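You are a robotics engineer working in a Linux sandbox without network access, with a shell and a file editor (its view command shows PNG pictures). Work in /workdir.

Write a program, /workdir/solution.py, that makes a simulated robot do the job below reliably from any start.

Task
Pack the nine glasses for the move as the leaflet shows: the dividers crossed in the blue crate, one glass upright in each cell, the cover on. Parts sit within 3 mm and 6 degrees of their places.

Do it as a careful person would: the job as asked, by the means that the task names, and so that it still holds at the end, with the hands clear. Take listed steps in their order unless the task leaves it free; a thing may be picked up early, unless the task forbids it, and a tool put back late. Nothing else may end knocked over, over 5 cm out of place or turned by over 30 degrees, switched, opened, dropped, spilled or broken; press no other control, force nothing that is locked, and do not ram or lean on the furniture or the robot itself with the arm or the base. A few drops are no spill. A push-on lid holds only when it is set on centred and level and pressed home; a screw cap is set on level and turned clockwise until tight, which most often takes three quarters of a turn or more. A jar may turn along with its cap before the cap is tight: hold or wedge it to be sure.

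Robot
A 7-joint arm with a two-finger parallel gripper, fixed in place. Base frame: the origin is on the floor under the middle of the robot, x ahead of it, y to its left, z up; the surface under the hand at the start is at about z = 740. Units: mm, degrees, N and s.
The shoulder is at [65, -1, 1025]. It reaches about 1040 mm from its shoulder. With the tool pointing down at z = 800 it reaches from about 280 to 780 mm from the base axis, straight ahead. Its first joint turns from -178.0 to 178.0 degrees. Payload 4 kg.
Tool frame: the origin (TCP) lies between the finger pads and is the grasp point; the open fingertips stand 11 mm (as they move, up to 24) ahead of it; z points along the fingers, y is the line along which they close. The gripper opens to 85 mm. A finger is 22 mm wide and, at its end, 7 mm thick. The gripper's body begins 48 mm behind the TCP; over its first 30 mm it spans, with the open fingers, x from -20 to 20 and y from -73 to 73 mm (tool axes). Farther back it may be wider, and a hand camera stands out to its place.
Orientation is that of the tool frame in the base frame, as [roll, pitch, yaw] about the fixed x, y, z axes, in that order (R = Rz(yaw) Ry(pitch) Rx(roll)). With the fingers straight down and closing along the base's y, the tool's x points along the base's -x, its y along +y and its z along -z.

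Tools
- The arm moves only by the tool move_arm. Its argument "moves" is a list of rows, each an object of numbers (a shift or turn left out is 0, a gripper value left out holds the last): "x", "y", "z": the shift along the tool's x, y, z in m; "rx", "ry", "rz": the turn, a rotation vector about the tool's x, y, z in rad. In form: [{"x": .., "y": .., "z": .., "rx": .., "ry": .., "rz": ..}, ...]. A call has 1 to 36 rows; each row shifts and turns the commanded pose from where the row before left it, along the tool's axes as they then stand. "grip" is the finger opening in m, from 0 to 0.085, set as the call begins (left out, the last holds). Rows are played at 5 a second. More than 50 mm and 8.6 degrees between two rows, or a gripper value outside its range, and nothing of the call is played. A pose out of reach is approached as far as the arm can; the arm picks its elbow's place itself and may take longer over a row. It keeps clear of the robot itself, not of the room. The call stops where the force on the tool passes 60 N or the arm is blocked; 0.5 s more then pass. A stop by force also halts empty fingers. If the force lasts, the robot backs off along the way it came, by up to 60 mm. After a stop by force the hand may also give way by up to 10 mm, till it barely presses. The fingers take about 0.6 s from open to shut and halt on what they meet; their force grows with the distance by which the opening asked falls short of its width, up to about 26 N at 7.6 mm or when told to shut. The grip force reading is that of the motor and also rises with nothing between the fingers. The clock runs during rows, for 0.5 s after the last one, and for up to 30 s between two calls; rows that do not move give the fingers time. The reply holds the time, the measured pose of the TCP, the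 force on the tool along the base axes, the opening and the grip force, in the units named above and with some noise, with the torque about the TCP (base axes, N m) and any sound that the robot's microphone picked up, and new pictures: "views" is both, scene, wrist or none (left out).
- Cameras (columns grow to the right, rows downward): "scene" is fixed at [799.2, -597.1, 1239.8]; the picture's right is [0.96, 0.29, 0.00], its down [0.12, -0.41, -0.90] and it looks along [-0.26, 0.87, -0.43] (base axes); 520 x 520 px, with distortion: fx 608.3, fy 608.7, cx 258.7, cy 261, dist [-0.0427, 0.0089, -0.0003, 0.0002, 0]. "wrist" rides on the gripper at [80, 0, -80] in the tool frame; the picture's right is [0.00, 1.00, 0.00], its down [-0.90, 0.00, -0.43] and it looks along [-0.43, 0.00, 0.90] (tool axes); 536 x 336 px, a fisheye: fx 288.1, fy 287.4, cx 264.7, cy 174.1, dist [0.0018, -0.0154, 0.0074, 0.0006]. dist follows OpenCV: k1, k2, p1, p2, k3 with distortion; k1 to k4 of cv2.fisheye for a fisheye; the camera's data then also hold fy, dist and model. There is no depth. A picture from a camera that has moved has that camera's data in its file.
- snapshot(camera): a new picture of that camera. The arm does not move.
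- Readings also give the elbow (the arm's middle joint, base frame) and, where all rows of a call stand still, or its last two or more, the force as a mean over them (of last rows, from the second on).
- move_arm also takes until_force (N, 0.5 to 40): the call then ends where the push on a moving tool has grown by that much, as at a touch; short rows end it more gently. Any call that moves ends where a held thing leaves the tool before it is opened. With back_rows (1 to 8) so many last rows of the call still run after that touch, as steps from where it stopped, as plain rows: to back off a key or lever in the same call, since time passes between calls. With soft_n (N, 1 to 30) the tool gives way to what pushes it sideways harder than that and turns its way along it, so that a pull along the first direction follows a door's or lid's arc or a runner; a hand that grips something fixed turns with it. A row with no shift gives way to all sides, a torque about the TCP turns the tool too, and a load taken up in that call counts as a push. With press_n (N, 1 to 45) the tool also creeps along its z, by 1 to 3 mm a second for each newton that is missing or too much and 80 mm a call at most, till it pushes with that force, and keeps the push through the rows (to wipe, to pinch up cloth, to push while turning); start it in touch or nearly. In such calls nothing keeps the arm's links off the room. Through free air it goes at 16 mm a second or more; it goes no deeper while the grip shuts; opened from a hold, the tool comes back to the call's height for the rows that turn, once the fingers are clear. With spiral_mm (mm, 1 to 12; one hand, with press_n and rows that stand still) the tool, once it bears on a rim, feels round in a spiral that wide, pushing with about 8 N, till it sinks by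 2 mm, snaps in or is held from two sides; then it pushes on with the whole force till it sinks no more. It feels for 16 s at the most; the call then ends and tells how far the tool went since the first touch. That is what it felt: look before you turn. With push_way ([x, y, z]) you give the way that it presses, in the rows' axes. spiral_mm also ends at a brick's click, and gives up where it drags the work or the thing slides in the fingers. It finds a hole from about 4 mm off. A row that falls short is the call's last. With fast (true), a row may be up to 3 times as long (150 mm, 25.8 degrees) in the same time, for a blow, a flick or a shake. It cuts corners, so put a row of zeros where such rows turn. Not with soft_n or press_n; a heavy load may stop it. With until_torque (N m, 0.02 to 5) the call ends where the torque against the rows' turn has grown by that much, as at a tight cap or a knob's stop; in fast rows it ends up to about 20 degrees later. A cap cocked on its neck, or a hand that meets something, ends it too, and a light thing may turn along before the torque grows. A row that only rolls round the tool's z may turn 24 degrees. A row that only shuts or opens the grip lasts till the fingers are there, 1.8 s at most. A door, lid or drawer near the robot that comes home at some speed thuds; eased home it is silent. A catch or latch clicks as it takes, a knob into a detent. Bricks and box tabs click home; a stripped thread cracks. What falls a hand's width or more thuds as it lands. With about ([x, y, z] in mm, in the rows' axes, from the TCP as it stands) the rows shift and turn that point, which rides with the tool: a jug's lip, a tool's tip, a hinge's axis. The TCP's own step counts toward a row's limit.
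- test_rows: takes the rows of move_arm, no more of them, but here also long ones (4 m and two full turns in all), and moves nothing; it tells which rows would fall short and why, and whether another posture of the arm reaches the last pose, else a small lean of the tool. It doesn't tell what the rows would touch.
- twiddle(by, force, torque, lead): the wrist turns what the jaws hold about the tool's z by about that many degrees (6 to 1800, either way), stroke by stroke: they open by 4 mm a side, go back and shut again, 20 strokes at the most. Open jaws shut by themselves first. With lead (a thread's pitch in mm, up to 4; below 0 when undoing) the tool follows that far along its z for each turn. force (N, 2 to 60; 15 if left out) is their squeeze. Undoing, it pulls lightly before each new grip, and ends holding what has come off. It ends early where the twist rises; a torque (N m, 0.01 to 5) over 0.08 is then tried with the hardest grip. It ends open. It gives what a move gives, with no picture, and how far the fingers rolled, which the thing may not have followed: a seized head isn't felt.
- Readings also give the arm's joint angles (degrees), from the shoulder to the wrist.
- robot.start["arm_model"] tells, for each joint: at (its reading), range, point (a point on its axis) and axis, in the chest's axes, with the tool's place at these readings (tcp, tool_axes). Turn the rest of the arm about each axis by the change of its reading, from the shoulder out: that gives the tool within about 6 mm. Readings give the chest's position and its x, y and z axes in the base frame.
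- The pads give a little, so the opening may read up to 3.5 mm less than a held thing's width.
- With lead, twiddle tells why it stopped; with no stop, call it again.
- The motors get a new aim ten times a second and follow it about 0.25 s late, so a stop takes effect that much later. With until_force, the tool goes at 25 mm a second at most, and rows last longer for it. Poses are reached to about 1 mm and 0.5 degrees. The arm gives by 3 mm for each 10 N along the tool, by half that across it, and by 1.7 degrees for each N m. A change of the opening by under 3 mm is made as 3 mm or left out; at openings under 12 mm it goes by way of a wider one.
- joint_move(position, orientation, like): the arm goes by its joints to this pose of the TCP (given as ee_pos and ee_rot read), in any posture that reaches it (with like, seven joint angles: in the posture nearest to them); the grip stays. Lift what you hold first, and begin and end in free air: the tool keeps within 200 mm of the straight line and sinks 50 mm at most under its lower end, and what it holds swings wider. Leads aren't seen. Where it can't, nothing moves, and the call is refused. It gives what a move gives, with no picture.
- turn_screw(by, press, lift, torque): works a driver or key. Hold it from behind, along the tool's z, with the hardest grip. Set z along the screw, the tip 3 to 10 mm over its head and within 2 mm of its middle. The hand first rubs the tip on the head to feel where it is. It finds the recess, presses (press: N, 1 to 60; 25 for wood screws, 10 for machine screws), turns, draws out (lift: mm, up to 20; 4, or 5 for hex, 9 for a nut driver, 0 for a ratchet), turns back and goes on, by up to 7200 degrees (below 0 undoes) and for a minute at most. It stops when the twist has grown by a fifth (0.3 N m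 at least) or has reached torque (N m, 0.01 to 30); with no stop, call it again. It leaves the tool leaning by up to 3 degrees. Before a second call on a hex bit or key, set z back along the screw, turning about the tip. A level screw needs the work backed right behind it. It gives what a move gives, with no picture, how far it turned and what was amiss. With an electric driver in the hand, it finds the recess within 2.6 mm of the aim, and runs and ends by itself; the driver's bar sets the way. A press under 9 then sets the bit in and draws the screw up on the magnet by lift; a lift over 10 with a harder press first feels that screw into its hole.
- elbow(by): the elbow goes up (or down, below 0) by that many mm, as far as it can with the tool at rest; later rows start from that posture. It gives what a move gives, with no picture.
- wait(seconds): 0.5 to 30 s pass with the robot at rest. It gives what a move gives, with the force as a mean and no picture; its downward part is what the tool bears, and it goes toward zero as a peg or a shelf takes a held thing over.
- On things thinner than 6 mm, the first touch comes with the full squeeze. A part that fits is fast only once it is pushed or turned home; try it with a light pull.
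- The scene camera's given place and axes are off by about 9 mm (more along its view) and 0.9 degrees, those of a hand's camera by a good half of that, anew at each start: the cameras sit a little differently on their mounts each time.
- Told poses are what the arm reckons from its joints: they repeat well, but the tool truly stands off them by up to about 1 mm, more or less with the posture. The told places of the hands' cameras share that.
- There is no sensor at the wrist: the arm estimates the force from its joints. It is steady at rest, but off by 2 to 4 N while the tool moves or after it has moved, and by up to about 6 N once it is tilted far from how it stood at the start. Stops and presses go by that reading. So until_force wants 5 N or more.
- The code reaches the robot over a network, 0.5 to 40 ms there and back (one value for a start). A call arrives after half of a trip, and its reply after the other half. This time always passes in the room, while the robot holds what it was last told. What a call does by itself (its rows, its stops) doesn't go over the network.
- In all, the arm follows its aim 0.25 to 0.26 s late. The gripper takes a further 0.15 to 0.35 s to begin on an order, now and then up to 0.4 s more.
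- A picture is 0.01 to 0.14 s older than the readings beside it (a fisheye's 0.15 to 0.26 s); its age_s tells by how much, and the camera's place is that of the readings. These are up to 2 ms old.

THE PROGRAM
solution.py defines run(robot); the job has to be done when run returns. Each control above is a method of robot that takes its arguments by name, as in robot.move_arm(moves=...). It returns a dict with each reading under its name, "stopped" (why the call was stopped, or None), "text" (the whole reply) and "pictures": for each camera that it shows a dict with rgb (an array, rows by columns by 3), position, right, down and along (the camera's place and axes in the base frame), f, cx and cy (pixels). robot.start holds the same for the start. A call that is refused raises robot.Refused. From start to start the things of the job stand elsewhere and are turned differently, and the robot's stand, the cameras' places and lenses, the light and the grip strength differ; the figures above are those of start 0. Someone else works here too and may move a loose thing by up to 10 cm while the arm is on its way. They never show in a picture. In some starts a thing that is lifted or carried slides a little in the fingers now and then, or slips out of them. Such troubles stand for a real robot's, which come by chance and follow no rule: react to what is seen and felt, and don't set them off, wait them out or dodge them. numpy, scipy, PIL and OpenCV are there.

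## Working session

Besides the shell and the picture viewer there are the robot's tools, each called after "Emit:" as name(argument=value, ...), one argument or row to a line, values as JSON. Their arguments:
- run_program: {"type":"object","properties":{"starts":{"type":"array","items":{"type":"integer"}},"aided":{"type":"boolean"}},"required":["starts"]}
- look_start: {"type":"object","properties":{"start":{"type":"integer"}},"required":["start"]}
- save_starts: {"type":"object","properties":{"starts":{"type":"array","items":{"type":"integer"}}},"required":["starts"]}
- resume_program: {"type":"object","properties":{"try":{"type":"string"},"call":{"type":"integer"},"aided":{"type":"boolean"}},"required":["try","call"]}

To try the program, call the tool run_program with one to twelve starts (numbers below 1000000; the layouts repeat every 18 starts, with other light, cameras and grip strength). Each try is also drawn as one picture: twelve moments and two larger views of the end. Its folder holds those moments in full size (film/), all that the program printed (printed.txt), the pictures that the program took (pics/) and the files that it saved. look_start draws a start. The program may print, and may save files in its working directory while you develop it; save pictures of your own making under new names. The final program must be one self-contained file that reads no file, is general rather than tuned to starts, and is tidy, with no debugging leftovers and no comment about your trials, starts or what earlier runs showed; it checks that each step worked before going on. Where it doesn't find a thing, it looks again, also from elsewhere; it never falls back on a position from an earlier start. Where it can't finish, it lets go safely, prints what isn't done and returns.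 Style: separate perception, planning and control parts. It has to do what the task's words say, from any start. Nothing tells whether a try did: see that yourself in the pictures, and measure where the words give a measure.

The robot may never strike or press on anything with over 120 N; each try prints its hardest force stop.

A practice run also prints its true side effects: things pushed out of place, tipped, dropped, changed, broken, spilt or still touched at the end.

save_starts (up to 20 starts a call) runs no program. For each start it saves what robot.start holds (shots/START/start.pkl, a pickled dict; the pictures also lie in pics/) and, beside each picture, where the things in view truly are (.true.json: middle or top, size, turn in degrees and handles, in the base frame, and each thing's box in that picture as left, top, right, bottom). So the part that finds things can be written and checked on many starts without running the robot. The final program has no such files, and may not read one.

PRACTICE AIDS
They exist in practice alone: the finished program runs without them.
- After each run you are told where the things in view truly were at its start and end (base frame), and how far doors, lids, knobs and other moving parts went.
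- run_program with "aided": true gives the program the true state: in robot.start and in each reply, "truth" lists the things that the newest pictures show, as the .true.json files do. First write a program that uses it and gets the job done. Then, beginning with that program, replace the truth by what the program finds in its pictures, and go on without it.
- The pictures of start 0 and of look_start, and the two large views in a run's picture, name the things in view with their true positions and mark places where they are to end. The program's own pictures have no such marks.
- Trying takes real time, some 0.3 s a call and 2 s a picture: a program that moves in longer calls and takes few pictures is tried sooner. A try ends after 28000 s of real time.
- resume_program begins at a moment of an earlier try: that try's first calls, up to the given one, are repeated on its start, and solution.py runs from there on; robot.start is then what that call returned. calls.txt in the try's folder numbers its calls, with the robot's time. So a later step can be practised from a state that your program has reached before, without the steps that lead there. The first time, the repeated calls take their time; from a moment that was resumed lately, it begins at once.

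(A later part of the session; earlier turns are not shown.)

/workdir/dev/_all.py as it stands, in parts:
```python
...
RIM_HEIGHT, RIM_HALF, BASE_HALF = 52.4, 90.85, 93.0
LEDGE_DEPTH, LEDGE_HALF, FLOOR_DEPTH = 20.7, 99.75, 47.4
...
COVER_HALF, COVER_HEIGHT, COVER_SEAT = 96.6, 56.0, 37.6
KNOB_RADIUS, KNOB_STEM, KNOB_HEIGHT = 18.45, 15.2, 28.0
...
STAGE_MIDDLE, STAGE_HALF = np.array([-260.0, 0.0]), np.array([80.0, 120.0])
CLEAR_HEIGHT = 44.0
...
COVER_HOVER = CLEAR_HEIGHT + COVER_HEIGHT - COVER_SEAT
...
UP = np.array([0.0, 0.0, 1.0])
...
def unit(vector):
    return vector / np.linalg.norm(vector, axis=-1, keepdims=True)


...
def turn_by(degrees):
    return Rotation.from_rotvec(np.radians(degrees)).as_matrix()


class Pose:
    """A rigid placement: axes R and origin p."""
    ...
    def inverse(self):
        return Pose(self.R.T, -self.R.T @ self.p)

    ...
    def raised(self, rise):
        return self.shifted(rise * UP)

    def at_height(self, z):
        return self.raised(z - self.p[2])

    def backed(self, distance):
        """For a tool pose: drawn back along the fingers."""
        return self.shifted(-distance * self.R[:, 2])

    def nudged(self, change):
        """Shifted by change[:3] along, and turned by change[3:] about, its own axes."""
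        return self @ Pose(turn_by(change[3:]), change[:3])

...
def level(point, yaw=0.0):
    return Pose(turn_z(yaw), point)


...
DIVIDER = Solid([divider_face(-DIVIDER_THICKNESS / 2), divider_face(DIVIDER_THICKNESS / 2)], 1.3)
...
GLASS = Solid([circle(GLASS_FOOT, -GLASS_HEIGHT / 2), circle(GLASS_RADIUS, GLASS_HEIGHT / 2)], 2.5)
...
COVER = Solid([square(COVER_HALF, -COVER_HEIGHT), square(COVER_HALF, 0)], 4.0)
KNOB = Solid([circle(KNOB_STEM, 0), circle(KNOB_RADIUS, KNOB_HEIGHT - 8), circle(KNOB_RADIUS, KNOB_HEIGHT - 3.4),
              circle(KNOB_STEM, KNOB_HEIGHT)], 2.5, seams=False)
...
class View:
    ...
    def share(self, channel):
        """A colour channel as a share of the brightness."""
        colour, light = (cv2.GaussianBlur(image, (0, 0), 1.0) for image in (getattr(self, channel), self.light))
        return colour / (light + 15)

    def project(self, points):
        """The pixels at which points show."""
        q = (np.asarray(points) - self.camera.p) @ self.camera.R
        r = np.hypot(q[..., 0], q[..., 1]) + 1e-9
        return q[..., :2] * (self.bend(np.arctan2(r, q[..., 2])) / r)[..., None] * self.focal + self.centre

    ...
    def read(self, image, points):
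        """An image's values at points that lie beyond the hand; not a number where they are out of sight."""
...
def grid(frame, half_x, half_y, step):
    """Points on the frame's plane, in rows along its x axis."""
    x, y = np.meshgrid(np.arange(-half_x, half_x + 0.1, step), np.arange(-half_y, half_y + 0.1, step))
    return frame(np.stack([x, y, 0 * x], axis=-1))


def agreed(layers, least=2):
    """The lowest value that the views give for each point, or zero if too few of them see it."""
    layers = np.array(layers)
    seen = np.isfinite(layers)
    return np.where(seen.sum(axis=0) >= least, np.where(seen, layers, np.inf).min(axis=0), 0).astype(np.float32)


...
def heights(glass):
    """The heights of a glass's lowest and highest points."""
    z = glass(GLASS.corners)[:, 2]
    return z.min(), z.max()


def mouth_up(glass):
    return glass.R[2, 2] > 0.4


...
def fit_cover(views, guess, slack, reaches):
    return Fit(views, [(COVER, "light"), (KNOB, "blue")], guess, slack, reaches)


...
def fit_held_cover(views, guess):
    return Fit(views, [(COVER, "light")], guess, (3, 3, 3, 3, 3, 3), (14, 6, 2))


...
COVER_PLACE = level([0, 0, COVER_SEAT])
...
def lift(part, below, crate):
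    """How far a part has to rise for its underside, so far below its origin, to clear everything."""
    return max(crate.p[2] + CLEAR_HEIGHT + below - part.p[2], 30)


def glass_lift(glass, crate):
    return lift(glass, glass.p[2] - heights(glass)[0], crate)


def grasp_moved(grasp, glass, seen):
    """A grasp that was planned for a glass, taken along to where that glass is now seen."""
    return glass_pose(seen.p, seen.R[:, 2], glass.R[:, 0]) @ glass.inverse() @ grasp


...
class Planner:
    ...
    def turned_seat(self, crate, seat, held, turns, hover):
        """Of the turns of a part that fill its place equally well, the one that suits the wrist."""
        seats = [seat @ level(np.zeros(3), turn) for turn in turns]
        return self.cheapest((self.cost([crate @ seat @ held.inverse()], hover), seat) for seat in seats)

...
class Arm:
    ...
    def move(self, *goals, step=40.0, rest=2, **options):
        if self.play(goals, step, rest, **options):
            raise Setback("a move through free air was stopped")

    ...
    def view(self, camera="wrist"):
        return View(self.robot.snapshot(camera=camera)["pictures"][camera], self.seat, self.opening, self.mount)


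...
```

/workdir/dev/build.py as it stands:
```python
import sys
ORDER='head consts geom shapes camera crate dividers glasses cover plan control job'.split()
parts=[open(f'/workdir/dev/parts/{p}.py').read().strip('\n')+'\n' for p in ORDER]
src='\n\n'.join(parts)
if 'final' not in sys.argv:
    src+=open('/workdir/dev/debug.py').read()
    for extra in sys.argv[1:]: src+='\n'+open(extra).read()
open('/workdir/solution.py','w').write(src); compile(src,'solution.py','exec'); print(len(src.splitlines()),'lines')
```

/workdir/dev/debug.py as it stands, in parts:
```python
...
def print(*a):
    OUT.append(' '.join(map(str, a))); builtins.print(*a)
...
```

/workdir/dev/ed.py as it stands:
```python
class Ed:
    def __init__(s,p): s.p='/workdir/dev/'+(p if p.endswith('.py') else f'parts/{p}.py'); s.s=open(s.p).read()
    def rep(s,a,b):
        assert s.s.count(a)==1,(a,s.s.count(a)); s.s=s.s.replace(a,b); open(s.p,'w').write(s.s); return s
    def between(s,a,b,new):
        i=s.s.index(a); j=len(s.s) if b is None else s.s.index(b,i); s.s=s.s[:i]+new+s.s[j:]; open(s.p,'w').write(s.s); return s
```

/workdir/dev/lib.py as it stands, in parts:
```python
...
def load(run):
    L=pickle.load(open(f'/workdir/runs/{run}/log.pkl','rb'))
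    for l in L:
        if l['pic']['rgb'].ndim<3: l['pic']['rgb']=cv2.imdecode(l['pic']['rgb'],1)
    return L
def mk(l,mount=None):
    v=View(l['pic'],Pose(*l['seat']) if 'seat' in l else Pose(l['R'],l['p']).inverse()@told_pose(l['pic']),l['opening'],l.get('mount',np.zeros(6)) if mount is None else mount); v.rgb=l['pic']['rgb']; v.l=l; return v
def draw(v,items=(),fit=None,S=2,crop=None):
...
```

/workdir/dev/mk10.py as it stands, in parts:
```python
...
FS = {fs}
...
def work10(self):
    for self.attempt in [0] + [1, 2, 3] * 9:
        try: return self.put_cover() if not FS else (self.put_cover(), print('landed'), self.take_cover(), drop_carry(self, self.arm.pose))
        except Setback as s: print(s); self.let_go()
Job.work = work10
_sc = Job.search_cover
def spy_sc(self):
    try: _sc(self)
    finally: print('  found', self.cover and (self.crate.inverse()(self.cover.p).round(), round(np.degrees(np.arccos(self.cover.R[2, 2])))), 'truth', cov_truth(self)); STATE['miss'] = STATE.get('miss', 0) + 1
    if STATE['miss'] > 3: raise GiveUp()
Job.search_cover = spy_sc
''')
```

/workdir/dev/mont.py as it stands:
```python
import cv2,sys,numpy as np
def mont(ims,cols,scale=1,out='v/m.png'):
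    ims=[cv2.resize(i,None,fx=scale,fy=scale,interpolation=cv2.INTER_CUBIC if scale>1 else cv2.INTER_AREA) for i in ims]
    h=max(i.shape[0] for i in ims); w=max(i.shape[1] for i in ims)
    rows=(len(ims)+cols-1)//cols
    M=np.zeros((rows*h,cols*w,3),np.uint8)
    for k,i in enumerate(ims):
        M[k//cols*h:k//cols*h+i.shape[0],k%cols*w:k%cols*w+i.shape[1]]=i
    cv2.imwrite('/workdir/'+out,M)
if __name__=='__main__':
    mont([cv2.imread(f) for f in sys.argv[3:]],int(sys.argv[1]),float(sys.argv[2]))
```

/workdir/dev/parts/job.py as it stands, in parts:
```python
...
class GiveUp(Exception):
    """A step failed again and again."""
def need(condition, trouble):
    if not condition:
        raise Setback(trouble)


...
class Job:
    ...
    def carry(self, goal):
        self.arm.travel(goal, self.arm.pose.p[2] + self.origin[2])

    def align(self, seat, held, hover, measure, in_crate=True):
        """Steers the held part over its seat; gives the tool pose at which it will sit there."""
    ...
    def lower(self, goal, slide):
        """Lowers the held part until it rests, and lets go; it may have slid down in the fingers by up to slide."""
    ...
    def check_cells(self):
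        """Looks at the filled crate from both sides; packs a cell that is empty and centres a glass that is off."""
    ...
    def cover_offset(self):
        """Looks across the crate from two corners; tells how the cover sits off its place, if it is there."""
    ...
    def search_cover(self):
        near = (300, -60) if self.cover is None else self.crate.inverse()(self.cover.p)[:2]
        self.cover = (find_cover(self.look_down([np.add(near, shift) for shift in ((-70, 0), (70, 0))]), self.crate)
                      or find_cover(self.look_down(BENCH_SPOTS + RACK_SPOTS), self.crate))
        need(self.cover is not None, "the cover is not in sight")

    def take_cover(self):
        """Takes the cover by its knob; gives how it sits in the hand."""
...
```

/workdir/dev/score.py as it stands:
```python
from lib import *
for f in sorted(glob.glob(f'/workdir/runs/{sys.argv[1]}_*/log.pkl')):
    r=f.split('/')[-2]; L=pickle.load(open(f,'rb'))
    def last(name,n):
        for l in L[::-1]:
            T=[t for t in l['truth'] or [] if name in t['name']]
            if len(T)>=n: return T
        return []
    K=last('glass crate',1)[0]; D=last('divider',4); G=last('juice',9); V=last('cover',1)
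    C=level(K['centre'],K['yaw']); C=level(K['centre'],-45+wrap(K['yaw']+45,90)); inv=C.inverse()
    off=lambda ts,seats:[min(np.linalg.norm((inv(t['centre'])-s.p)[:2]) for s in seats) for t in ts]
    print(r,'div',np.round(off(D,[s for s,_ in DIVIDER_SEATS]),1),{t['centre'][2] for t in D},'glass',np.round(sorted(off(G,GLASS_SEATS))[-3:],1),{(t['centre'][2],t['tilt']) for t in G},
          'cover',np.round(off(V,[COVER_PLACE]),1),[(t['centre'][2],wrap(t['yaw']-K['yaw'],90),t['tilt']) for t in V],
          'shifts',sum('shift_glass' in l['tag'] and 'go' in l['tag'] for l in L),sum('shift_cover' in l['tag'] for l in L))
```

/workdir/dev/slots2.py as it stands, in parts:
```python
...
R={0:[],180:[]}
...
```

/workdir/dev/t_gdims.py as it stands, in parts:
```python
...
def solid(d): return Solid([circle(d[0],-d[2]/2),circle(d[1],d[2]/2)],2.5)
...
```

Emit:
resume_program(
  try="030_start90",
  call=327,
  aided=true,
)

```text
start 90: the program ran to its end; ended at 2099 s after 719 calls; force stops 0; side effects: none; picture: runs/033_start90/film.png
truly, at the start (base frame, mm): card divider middle [610.0, 175.0, 777.0], turned 45.0 degrees; card divider middle [632.0, 153.0, 777.0], turned 45.0 degrees; card divider middle [654.0, 131.0, 777.0], turned 45.0 degrees; card divider middle [676.0, 109.0, 777.0], turned 45.0 degrees; juice glass middle [135.0, 449.0, 791.0], turned 47.0 degrees; juice glass middle [238.0, 515.0, 791.0], turned -9.0 degrees; juice glass middle [310.0, 550.0, 791.0], turned -45.0 degrees; juice glass middle [224.0, 387.0, 791.0], turned -91.0 degrees; juice glass middle [298.0, 427.0, 791.0], turned 50.0 degrees; juice glass middle [369.0, 491.0, 791.0], turned -45.0 degrees; juice glass middle [288.0, 262.0, 791.0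], turned 9.0 degrees; juice glass middle [369.0, 372.0, 791.0], turned -45.0 degrees; juice glass middle [403.0, 185.0, 791.0], turned 45.0 degrees; crate cover middle [793.0, 27.0, 794.0], turned -24.0 degrees
truly, at the end (base frame, mm): card divider middle [530.0, 297.0, 782.0], turned -45.0 degrees; card divider middle [488.0, 255.0, 782.0], turned -45.0 degrees; card divider middle [531.0, 255.0, 782.0], turned 45.0 degrees; card divider middle [488.0, 297.0, 782.0], turned -135.0 degrees; juice glass middle [506.0, 195.0, 796.0], turned -36.0 degrees; juice glass middle [468.0, 234.0, 796.0], turned -75.0 degrees; juice glass middle [425.0, 275.0, 796.0], turned -112.0 degrees; juice glass middle [509.0, 276.0, 796.0], turned -10.0 degrees; juice glass middle [468.0, 317.0, 796.0], turned -105.0 degrees; juice glass middle [593.0, 277.0, 796.0], turned -42.0 degrees; juice glass middle [552.0, 319.0, 796.0], turned -97.0 degrees; juice glass middle [509.0, 360.0, 796.0], turned 15.0 degrees; crate cover middle [620.0, 166.0, 846.0], turned 10.0 degrees; black work board middle [534.0, 251.0, 754.0], turned -45.0 degrees; glass crate middle [509.0, 276.0, 779.0], turned -45.0 degrees
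  found (array([377.,  24.,   4.]), 0) truth [([376.0, 25.0, -10.0], -24.0, 0)]
DROP 3 12
injected drop
  found None truth [([155.0, 1.0, 42.0], 10.0, 24)]
the cover is not in sight
  found None truth [([156.0, 1.0, 42.0], 10.0, 24)]
the cover is not in sight
  found None truth [([156.0, 1.0, 42.0], 10.0, 24)]
the cover is not in sight
  found None truth [([156.0, 1.0, 42.0], 10.0, 24)]
the cover is not in sight
  found None truth [([156.0, 1.0, 42.0], 10.0, 24)]
the cover is not in sight
  found None truth [([156.0, 1.0, 42.0], 10.0, 24)]
the cover is not in sight
  found None truth [([156.0, 1.0, 42.0], 10.0, 24)]
the cover is not in sight
  found None truth [([156.0, 1.0, 42.0], 10.0, 24)]
the cover is not in sight
  found None truth [([156.0, 1.0, 42.0], 10.0, 24)]
the cover is not in sight
  found None truth [([155.0, 1.0, 42.0], 10.0, 24)]
the cover is not in sight
  found None truth [([156.0, 1.0, 42.0], 10.0, 24)]
the cover is not in sight
  found None truth [([156.0, 1.0, 42.0], 10.0, 24)]
the cover is not in sight
  found None truth [([156.0, 1.0, 42.0], 10.0, 24)]
the cover is not in sight
  found None truth [([156.0, 1.0, 42.0], 10.0, 24)]
the cover is not in sight
  found None truth [([156.0, 1.0, 42.0], 10.0, 24)]
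the cover is not in sight
  found None truth [([156.0, 1.0, 42.0], 10.0, 24)]
the cover is not in sight
  found None truth [([156.0, 1.0, 42.0], 10.0, 24)]
the cover is not in sight
  found None truth [([156.0, 1.0, 42.0], 10.0, 24)]
the cover is not in sight
  found None truth [([156.0, 1.0, 42.0], 10.0, 24)]
the cover is not in sight
  found None truth [([156.0, 1.0, 42.0], 10.0, 24)]
the cover is not in sight
  found None truth [([156.0, 1.0, 42.0], 10.0, 24)]
the cover is not in sight
  found None truth [([156.0, 1.0, 42.0], 10.0, 24)]
the cover is not in sight
  found None truth [([156.0, 1.0, 42.0], 10.0, 24)]
the cover is not in sight
  found None truth [([156.0, 1.0, 42.0], 10.0, 24)]
the cover is not in sight
  found None truth [([156.0, 1.0, 42.0], 10.0, 24)]
the cover is not in sight
  found None truth [([156.0, 1.0, 42.0], 10.0, 24)]
the cover is not in sight
  found None truth [([156.0, 1.0, 42.0], 10.0, 24)]
the cover is not in sight
The crate is packed.
elbow [-268. -522.  461.] time 2099.3 j7 96.5 pics 354
```

```bash
cd /workdir/dev; cat > e1.py <<'E'
from ed import Ed
c=Ed('cover')
c.between('def find_cover(','def fit_held_cover(','''def find_knobs(views, crate):
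    """The places where the top of the cover's blue knob may be, the likeliest first."""
    board, step = crate.p[2] - RIM_HEIGHT, 3.0
    masks = [(view.share("blue") > 0.25).astype(np.float32) for view in views]
    radius = np.hypot(*np.meshgrid(*[np.arange(-15, 16) * step] * 2))
    knob, around = radius < KNOB_RADIUS - 2, (radius > KNOB_RADIUS + 12) & (radius < 45)
    spots = []
    for rise in range(0, 90, 17):
        points = grid(crate.at_height(board + COVER_HEIGHT + KNOB_HEIGHT - 4 + rise), 690, 400, step)
        blue = agreed([view.read(mask, points) for view, mask in zip(views, masks)])
        score = cv2.filter2D(blue, -1, knob / knob.sum() - 2 * around / around.sum())
        spots.append((score.max(), points.reshape(-1, 3)[score.argmax()]))
    return [point for score, point in sorted(spots, key=lambda spot: -spot[0]) if score > 0.5]


def find_cover(views, crate):
    """The middle of the cover's top face and its axes; it lies level, or else leans on the crate."""
    for knob in find_knobs(views, crate):
        near = sorted(views, key=lambda view: np.linalg.norm(view.project(knob) - view.centre))[:2]
        leaning = np.linalg.norm((knob - crate.p)[:2]) < 260
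        axis = unit(np.cross(UP, knob - crate.p))
        fits = []
        for tilt, yaw in product((0, 12, 24) if leaning else (0,), range(0, 90, 10)):
            guess = Pose(turn_by(tilt * axis), knob) @ level((4 - KNOB_HEIGHT) * UP, yaw)
            fits.append(fit_cover(near, guess, (8, 8, 8, 3 + tilt / 4, 3 + tilt / 4, 8), (10, 10, 5, 2)[not leaning:]))
        fit = max(fits, key=lambda fit: fit.match)
        if fit.match > 0.5:
            return fit.pose
    return None


''')
E
python e1.py; cat > t_cov2.py <<'E'
from lib import *
import time,lib
def groups(r):
    L=load(r); i=0
    while i<len(L):
        if 'search_cover' in L[i]['tag']:
            j=i
            while j<len(L) and 'search_cover' in L[j]['tag']: j+=1
            yield L[i:i+2]
            if j-i>=11: yield L[i+2:i+11]
            i=j
        else: i+=1
if __name__=='__main__':
  ims=[]
  for r in sys.argv[1:]:
    for G in list(groups(r))[:int(os.environ.get('N',7))]:
        V=[mk(l) for l in G]; crate=Pose(*G[0]['crate']); ci=crate.inverse(); t0=time.time()
        c=find_cover(V,crate); T=[t for l in G for t in l['truth'] if 'cover' in t['name']][0]
        print(r,len(V),[ci(k).round() for k in find_knobs(V,crate)][:2],c and (ci(c([0,0,-14])).round(),round(np.degrees(np.arccos(c.R[2,2]))),round(fit_cover(V[:2],c,(1,)*6,(2,)).match,2)),'truth',ci(T['centre']).round(),T['tilt'],round(time.time()-t0,1))
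        if len(V)==2: ims+=[draw(v,[(COVER,c),(KNOB,c)] if c else [],S=1) for v in V]
  mont(ims[:12],4,0.9)
E
python t_cov2.py 032_start90 033_start90
```

```text
032_start90 2 [array([378.,  23.,  28.]), array([372.,  20.,  45.])] (array([377.,  24., -10.]), 0, np.float64(0.93)) truth [376.  25. -10.] 0 5.1
032_start90 2 [array([72., -4., 28.]), array([93., -4., 45.])] (array([90., -2., 37.]), 20, np.float64(0.91)) truth [87. -1. 37.] 20 11.5
032_start90 9 [array([99., -4., 62.]), array([99., -4., 79.])] (array([89., -2., 37.]), 20, np.float64(0.95)) truth [87. -1. 37.] 20 16.1
032_start90 2 [array([81.,  2., 45.]), array([99., -4., 62.])] (array([90., -2., 37.]), 20, np.float64(0.97)) truth [87. -1. 37.] 20 11.4
033_start90 2 [array([378.,  23.,  28.]), array([372.,  20.,  45.])] (array([377.,  24., -10.]), 0, np.float64(0.93)) truth [376.  25. -10.] 0 5.9
033_start90 2 [array([159.,  -1.,  62.]), array([171.,  -1.,  79.])] (array([157.,   0.,  42.]), 24, np.float64(0.97)) truth [155.   1.  42.] 24 9.8
033_start90 9 [array([168.,   2.,  62.]), array([168.,  -1.,  79.])] (array([156.,   0.,  42.]), 24, np.float64(0.94)) truth [155.   1.  42.] 24 16.8
033_start90 2 [array([168.,   2.,  62.]), array([174.,  -1.,  79.])] (array([158.,   0.,  42.]), 24, np.float64(0.94)) truth [156.   1.  42.] 24 9.5
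033_start90 9 [array([168.,   2.,  62.]), array([168.,  -1.,  79.])] (array([157.,   1.,  42.]), 24, np.float64(0.88)) truth [156.   1.  42.] 24 16.8
033_start90 2 [array([165.,   2.,  62.]), array([171.,  -1.,  79.])] (array([157.,   1.,  42.]), 24, np.float64(0.95)) truth [156.   1.  42.] 24 9.7
033_start90 9 [array([168.,   2.,  62.]), array([168.,  -1.,  79.])] (array([157.,   1.,  42.]), 24, np.float64(0.94)) truth [156.   1.  42.] 24 13.4
```

View /workdir/v/m.png

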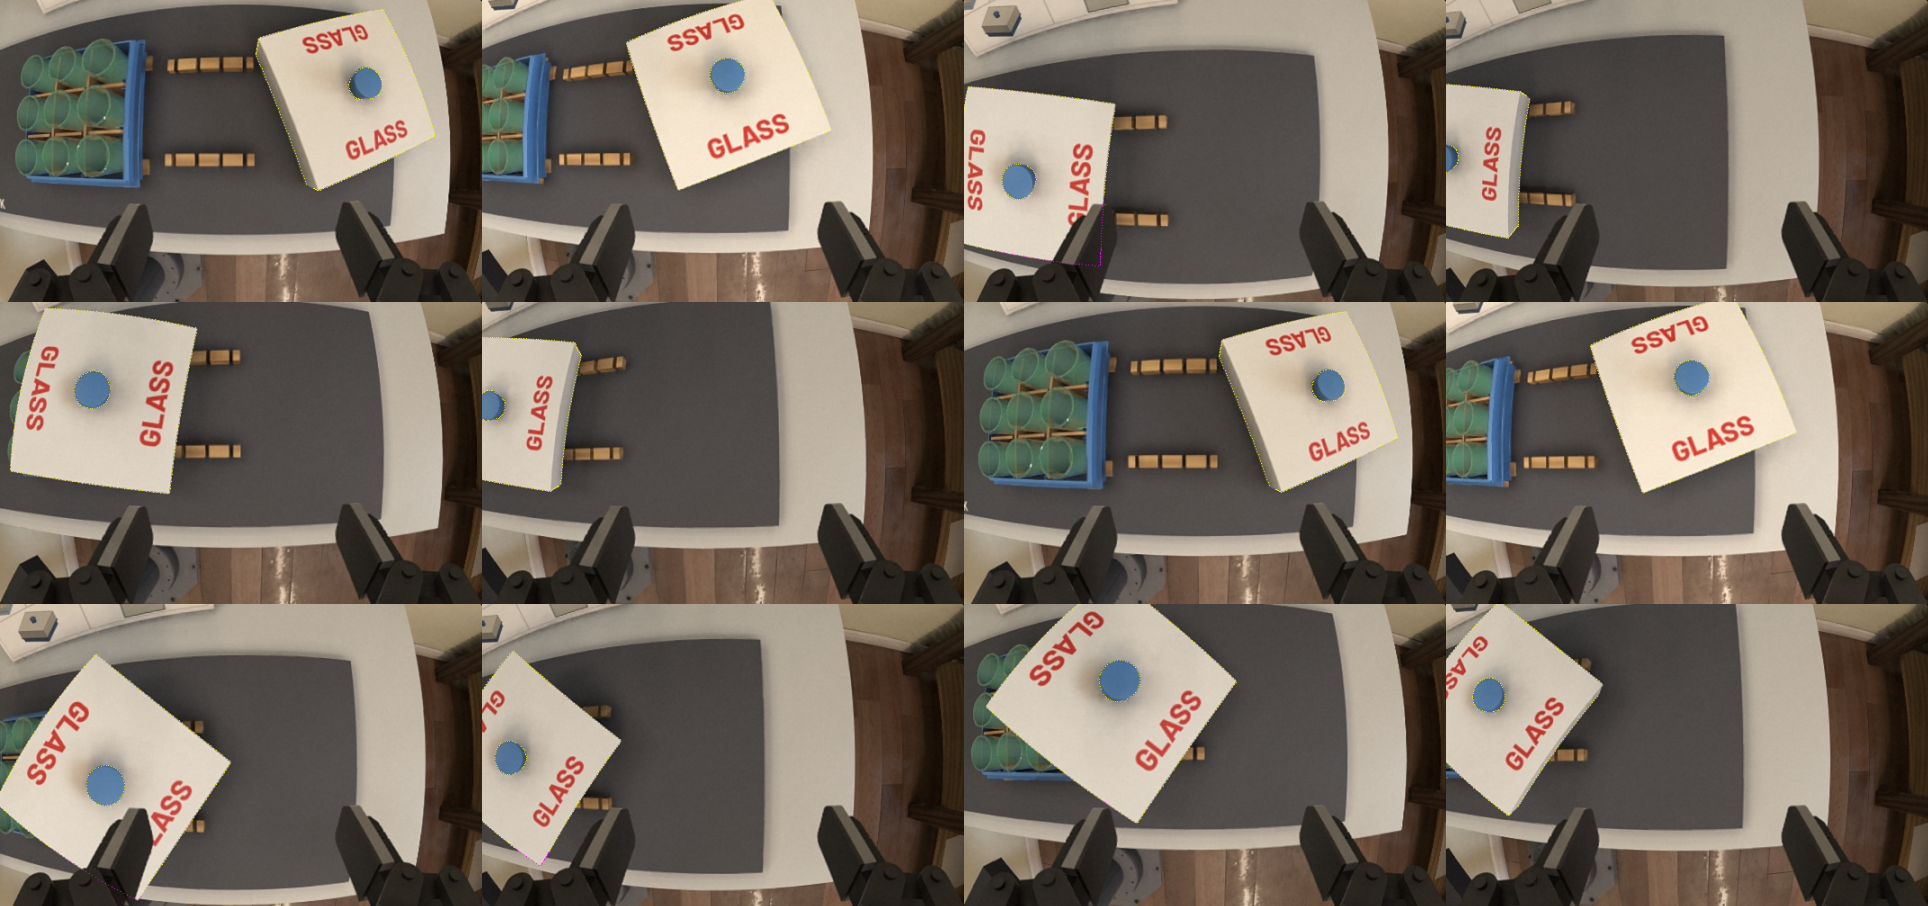

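```bash
cd /workdir/dev; grep -n "lift(\|heights(" parts/*.py; cat > e1.py <<'E'
from ed import Ed
c=Ed('cover')
c.rep(", (10, 10, 5, 2)[not leaning:]))",", (10, 5, 2)))")
c.rep('''        leaning = np.linalg.norm((knob - crate.p)[:2]) < 260
        axis = unit(np.cross(UP, knob - crate.p))
        fits = []
        for tilt, yaw in product((0, 12, 24) if leaning else (0,), range(0, 90, 10)):''','''        axis, fits = unit(np.cross(UP, knob - crate.p)), []
        for tilt, yaw in product((0, 12, 24) if near_crate(knob, crate) else (0,), range(0, 90, 10)):''')
c.rep('''def find_knobs(''','''def near_crate(point, crate):
    """Whether a cover with its middle at this point may touch the crate."""
    return np.abs(crate.inverse()(point)[:2]).max() < LEDGE_HALF + 1.5 * COVER_HALF


def find_knobs(''')
s=Ed('shapes')
s.rep('''    def outline(self, eye):''','''    def heights(self, pose):
        """The heights of its lowest and highest points."""
        z = pose(self.corners)[:, 2]
        return z.min(), z.max()

    def outline(self, eye):''')
g=Ed('glasses')
g.between('def heights(','def mouth_up(','')
g.rep("heights(glass)[0] > board","GLASS.heights(glass)[0] > board")
p=Ed('plan')
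p.between('def lift(','def grasp_moved(','''def lift(solid, pose, crate):
    """How far a part has to rise to clear everything."""
    return max(crate.p[2] + CLEAR_HEIGHT - solid.heights(pose)[0], 30)


''')
p.rep("COVER_PLACE = level([0, 0, COVER_SEAT])\n","COVER_PLACE = level([0, 0, COVER_SEAT])\nCOVER_ASIDE = level([*STAGE_MIDDLE, COVER_HEIGHT - RIM_HEIGHT])\n")
p.rep('''        options = []
        for place, heading, tilt in product(places, (0, 180), range(0, 45, 6)):''','''        rise, options = lift(DIVIDER, flat.nudged([0, 0, 0, 90, 0, 0]), crate), []
        for place, heading, tilt in product(places, (0, 180), range(0, 45, 6)):''')
p.rep("lift(flat, 5, crate)","rise")
p.s=p.s.replace("glass_lift(glass, crate)","lift(GLASS, glass, crate)"); p.rep("lift(cover, COVER_HEIGHT, crate)","lift(COVER, cover, crate)")
j=Ed('job')
j.s=j.s.replace("glass_lift(seen, self.crate)","lift(GLASS, seen, self.crate)")
j.rep("lift(divider, 5, self.crate)","lift(DIVIDER, divider, self.crate)")
j.rep("lift(seen, COVER_HEIGHT, self.crate)","lift(COVER, seen, self.crate)")
j.rep("[heights(glass)[1] for","[GLASS.heights(glass)[1] for")
j.between('    def put_cover(','        for tolerance in (1.5, 1.8, 2.2)','''    def move_cover(self, place):
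        """Sets the cover down at a place given in the crate's frame."""
        held = self.take_cover()
        seat = self.planner.turned_seat(self.crate, place, held, (0, 90, 180, 270), COVER_HOVER)
        need(seat is not None, "the cover's place is out of reach")
        self.carry((self.crate @ seat @ held.inverse()).raised(COVER_HOVER))
        self.lower(self.align(seat, held, COVER_HOVER, fit_held_cover, in_crate=False), 10)
        self.arm.move(self.arm.pose.backed(60), step=20.0)

    def clear_crate(self):
        """Sets a cover that has come down on the crate aside, and checks the glasses that it may have struck."""
        self.search_cover()
        if near_crate(self.cover.p, self.crate):
            self.move_cover(COVER_ASIDE)
        self.check_cells()

    def put_cover(self):
        """Sets the cover on the crate, checks how it sits and sets it right if it is off."""
        offset = self.cover_offset() if self.attempt else None
        if offset is None or offset.p[2] > 6:
            if self.attempt:
                self.clear_crate()
            if self.cover is None:
                self.search_cover()
            self.move_cover(COVER_PLACE)
            offset = self.cover_offset()
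''')
E
python e1.py; awk 'length>120' parts/*.py; N=4 python t_cov2.py 032_start90 033_start90
python - <<'E'
from ed import Ed
m=Ed('mk10.py')
m.rep("    if FS:\n","    if FS and sys._getframe(2).f_code.co_name != 'clear_crate':\n")
m.rep("[0] + [1, 2, 3] * 9:","[0] + [1, 2, 3] * 4:")
m.rep("Job.work = work10","    raise GiveUp()\nJob.work = work10")
E
python mk10.py 030_start90 0.3 0.45 0.55 0.65 0.75 0.85; python build.py inj10.py
```

```text
parts/glasses.py:16:def heights(glass):
parts/glasses.py:36:    return heights(glass)[0] > board + 3 or not (lies(glass) or on_end(glass))
parts/job.py:80:        top = max([self.rim + CLEAR_HEIGHT] + [heights(glass)[1] for glass in self.glasses])
parts/job.py:292:        self.surround_flat(divider, grasp, FLAT_OPENING, lift(divider, 5, self.crate))
parts/job.py:416:        rise = glass_lift(seen, self.crate)
parts/job.py:463:        self.take_glass(seen, grasp_moved(grasp, glass, seen), opening, width, glass_lift(seen, self.crate))
parts/job.py:520:        rise = lift(seen, COVER_HEIGHT, self.crate)
parts/plan.py:19:def lift(part, below, crate):
parts/plan.py:24:def glass_lift(glass, crate):
parts/plan.py:25:    return lift(glass, glass.p[2] - heights(glass)[0], crate)
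parts/plan.py:177:            cost = max(self.cost([flat @ grip], lift(flat, 5, crate), FLAT_OPENING, obstacles, crate),
parts/plan.py:196:        frame, rise = glass_pose(glass.p, glass.R[:, 2], crate.R[:, 0]), glass_lift(glass, crate)
parts/plan.py:239:        places, rise, options = self.stage_places(obstacles, crate)[:30], glass_lift(glass, crate), []
parts/plan.py:254:        heading, rise = self.bearing(cover.p) - cover.yaw, lift(cover, COVER_HEIGHT, crate)
032_start90 2 [array([378.,  23.,  28.]), array([372.,  20.,  45.])] (array([377.,  24., -10.]), 0, np.float64(0.93)) truth [376.  25. -10.] 0 4.6
032_start90 2 [array([72., -4., 28.]), array([93., -4., 45.])] (array([90., -2., 37.]), 20, np.float64(0.91)) truth [87. -1. 37.] 20 9.5
032_start90 9 [array([99., -4., 62.]), array([99., -4., 79.])] (array([89., -2., 37.]), 20, np.float64(0.95)) truth [87. -1. 37.] 20 19.0
032_start90 2 [array([81.,  2., 45.]), array([99., -4., 62.])] (array([90., -2., 37.]), 20, np.float64(0.97)) truth [87. -1. 37.] 20 10.2
033_start90 2 [array([378.,  23.,  28.]), array([372.,  20.,  45.])] (array([377.,  24., -10.]), 0, np.float64(0.93)) truth [376.  25. -10.] 0 4.4
033_start90 2 [array([159.,  -1.,  62.]), array([171.,  -1.,  79.])] (array([157.,   0.,  42.]), 24, np.float64(0.97)) truth [155.   1.  42.] 24 9.6
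033_start90 9 [array([168.,   2.,  62.]), array([168.,  -1.,  79.])] (array([156.,   0.,  42.]), 24, np.float64(0.94)) truth [155.   1.  42.] 24 15.1
033_start90 2 [array([168.,   2.,  62.]), array([174.,  -1.,  79.])] (array([158.,   0.,  42.]), 24, np.float64(0.94)) truth [156.   1.  42.] 24 7.8
resume at call 327
1881 lines
```

Emit:
resume_program(
  try="030_start90",
  call=327,
  aided=true,
)

```text
start 90: the program ran to its end; ended at 1633 s after 610 calls; force stops 0; side effects: none; picture: runs/034_start90/film.png
truly, at the start (base frame, mm): card divider middle [610.0, 175.0, 777.0], turned 45.0 degrees; card divider middle [632.0, 153.0, 777.0], turned 45.0 degrees; card divider middle [654.0, 131.0, 777.0], turned 45.0 degrees; card divider middle [676.0, 109.0, 777.0], turned 45.0 degrees; juice glass middle [135.0, 449.0, 791.0], turned 47.0 degrees; juice glass middle [238.0, 515.0, 791.0], turned -9.0 degrees; juice glass middle [310.0, 550.0, 791.0], turned -45.0 degrees; juice glass middle [224.0, 387.0, 791.0], turned -91.0 degrees; juice glass middle [298.0, 427.0, 791.0], turned 50.0 degrees; juice glass middle [369.0, 491.0, 791.0], turned -45.0 degrees; juice glass middle [288.0, 262.0, 791.0], turned 9.0 degrees; juice glass middle [369.0, 372.0, 791.0], turned -45.0 degrees; juice glass middle [403.0, 185.0, 791.0], turned 45.0 degrees; crate cover middle [793.0, 27.0, 794.0], turned -24.0 degrees
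truly, at the end (base frame, mm): crate cover middle [508.0, 276.0, 828.0], turned 135.0 degrees; glass crate middle [509.0, 276.0, 779.0], turned -45.0 degrees; black work board middle [534.0, 251.0, 754.0], turned -45.0 degrees; leaflet middle [777.0, 483.0, 873.0], turned -41.0 degrees
  found (array([377.,  24.,   5.]), 0) truth [([376.0, 25.0, -10.0], -24.0, 0)]
DROP 3 14
injected drop
  found (array([176.,  -1.,  50.]), 21) truth [([169.0, 2.0, 37.0], -7.0, 21)]
DROP 3 9
injected drop
  found (array([180.,  13.,  47.]), 25) truth [([173.0, 14.0, 34.0], 38.0, 25)]
the part slipped out of the fingers
  found (array([316.,  24.,  14.]), 5) truth [([315.0, 24.0, -1.0], 41.0, 5)]
DROP 5 9
injected drop
  found (array([93., 26., 63.]), 23) truth [([86.0, 24.0, 50.0], 41.0, 23)]
DROP 6 9
injected drop
  found (array([76., 16., 50.]), 28) truth [([68.0, 13.0, 38.0], 62.0, 28)]
DROP 7 10
injected drop
  found (array([80.,  0., 50.]), 20) truth [([74.0, 1.0, 37.0], 136.0, 20)]
The crate is packed.
elbow [-268. -522.  365.] time 1632.8 j7 113.3 pics 172
```

```bash
cd /workdir/dev; python score.py 034; grep "CELL\|DROP" ../runs/034_start90/out.txt | awk '/DROP/ || $(NF)>2.3' | cut -c1-120; grep -c "stop=stopped" ../runs/034_start90/out.txt; grep "stop=" ../runs/034_start90/out.txt | grep -v "None\|lower" | cut -c1-200
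```

```text
034_start90 div [1.4 1.4 1.1 0.2] {782.0} glass [1.1 1.5 2.2] {(796.0, 0)} cover [1.] [(828.0, 0.0, 0)] shifts 10 0
DROP 3 14
      CELL 2 views 2 seen [-2.6  3.5] 4.4 true [-1.9  2.9] 3.5
      CELL 5 views 2 seen [-2.2  3.9] 4.5 true [-2.   3.9] 4.4
      CELL 8 views 2 seen [-4.3  1.9] 4.7 true [-4.1  1.9] 4.5
      CELL 2 views 0 seen [-2.6  2.8] 3.8 true [-1.9  2.9] 3.4
      CELL 5 views 0 seen [-1.7  3. ] 3.5 true [-2.   2.8] 3.5
      CELL 8 views 0 seen [-4.3  1. ] 4.4 true [-4.2  0.9] 4.2
DROP 3 9
DROP 5 9
      CELL 8 views 2 seen [-0.2  6.6] 6.6 true [-0.   5.9] 5.9
      CELL 8 views 0 seen [-0.1  2.3] 2.3 true [-0.1  5.9] 5.9
      CELL 8 views 1 seen [0.1 4.1] 4.1 true [-0.2  3.9] 3.9
DROP 6 9
      CELL 0 views 2 seen [-3.4  1.4] 3.7 true [-2.8  1.1] 3.1
      CELL 0 views 0 seen [-3.6  1.6] 3.9 true [-2.9  1.1] 3.1
DROP 7 10
      CELL 0 views 2 seen [ 3.7 -0.7] 3.8 true [ 4.2 -0.9] 4.3
      CELL 6 views 2 seen [-4.1  1. ] 4.2 true [-4.1  1.2] 4.3
      CELL 0 views 0 seen [ 3.7 -1.9] 4.2 true [ 4.  -1.9] 4.4
      CELL 6 views 0 seen [-3.7 -1.1] 3.8 true [-4.1 -0.8] 4.2
17
    call 214 t=908.1 put_cover/move_cover/drop_carry p=[750.5, 67.0, 963.8] F=[-1.2, 0.0, -0.6] op=18.9 stop=stopped in row 17: the held thing left the tool; the command 
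```

```bash
cd /workdir/dev; ls; cp -r parts parts_034; wc -l parts/*.py; cat build.py; cat inj3.py; ls /workdir/runs | tail -12
```

```text
_all.py
aided1.py
base0.py
bias.pkl
bias.py
bias2.py
bias3.py
build.py
cal.pkl
cal1.py
cal2.py
cam0.py
cellstat.py
chan.py
debug.py
e1.py
ed.py
inj1.py
inj10.py
inj2.py
inj3.py
inj4.py
inj5.py
inj6.py
inj7.py
inj8.py
inj9.py
lib.py
mk10.py
mont.py
parts
parts_008
parts_012
parts_016
parts_025
parts_027
parts_030
perch.pkl
score.py
shape.py
slips.py
slots.pkl
slots.py
slots2.py
t.py
t_cal.py
t_cells.py
t_cov.py
t_cov2.py
t_dend.py
t_dend2.py
t_dfind.py
t_dims.py
t_div.py
t_fallen.py
t_flat.py
t_gclose.py
t_gdims.py
t_gfind.py
t_green.py
t_held.py
t_held2.py
t_miss.py
t_perch.py
t_plan.py
t_q.py
t_reach.py
t_search.py
t_seat.py
t_slots.py
t_survey.py
t_x.py
x004.npy
  207 parts/camera.py
   53 parts/consts.py
  126 parts/control.py
   44 parts/cover.py
   62 parts/crate.py
   69 parts/dividers.py
   90 parts/geom.py
  153 parts/glasses.py
   11 parts/head.py
  578 parts/job.py
  256 parts/plan.py
   91 parts/shapes.py
 1740 total
import sys
ORDER='head consts geom shapes camera crate dividers glasses cover plan control job'.split()
parts=[open(f'/workdir/dev/parts/{p}.py').read().strip('\n')+'\n' for p in ORDER]
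src='\n\n'.join(parts)
if 'final' not in sys.argv:
    src+=open('/workdir/dev/debug.py').read()
    for extra in sys.argv[1:]: src+='\n'+open(extra).read()
open('/workdir/solution.py','w').write(src); compile(src,'solution.py','exec'); print(len(src.splitlines()),'lines')
_carry = Job.carry
def div_truth(job): return [(job.crate.inverse()(t['centre']).round().tolist(), t['yaw'], t['tilt']) for t in STATE['truth'] if 'divider' in t['name']]
def drop_carry(self, goal):
    arm = self.arm; rng = STATE.setdefault('rng', np.random.default_rng(int(abs(arm.mount[0]) * 1e6)))
    k = STATE.setdefault('k', rng.integers(1, 5))
    if self.steps[0][0] == f'divider {k}' and 'dropped' not in STATE:
        STATE['dropped'] = 1
        side = rng.choice([-1, 1]); u = self.crate.R[:, 0]
        arm.move(arm.pose.raised(22), step=25.0)
        foot = arm.pose.p - 42 * UP
        turn = Pose(turn_by(np.cross(UP, u) * side * 12), foot + u * side * rng.uniform(2, 5)) @ Pose(np.eye(3), -foot)
        arm.move(turn @ arm.pose); arm.open(12); arm.move(arm.pose.backed(50))
        print('DROP', k, side)
        raise Setback('injected drop')
    _carry(self, goal)
Job.carry = drop_carry
_rec = Job.search_divider
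def spy_rec(self):
    _rec(self); ci = self.crate.inverse()
    print('  found', [(ci(d.p).round().tolist(), round(np.degrees(np.arcsin(abs(d.R[2, 1])))), s) for d, s in self.dividers][-1:], 'truth', [t for t in div_truth(self) if t[0][2] not in range(-28, -20)])
    STATE['ns'] = STATE.get('ns', 0) + 1
    if STATE['ns'] > 12: raise GiveUp()
Job.search_divider = spy_rec
_pack = Job.pack_glass
def stop_pack(self, cell):
    self.check_crate(); print('dividers', div_truth(self)); self.steps = self.steps[:1]; raise GiveUp()
Job.pack_glass = stop_pack
030_start74
030_start85
030_start86
030_start87
030_start88
030_start89
030_start90
030_start91
031_start90
032_start90
033_start90
034_start90
```

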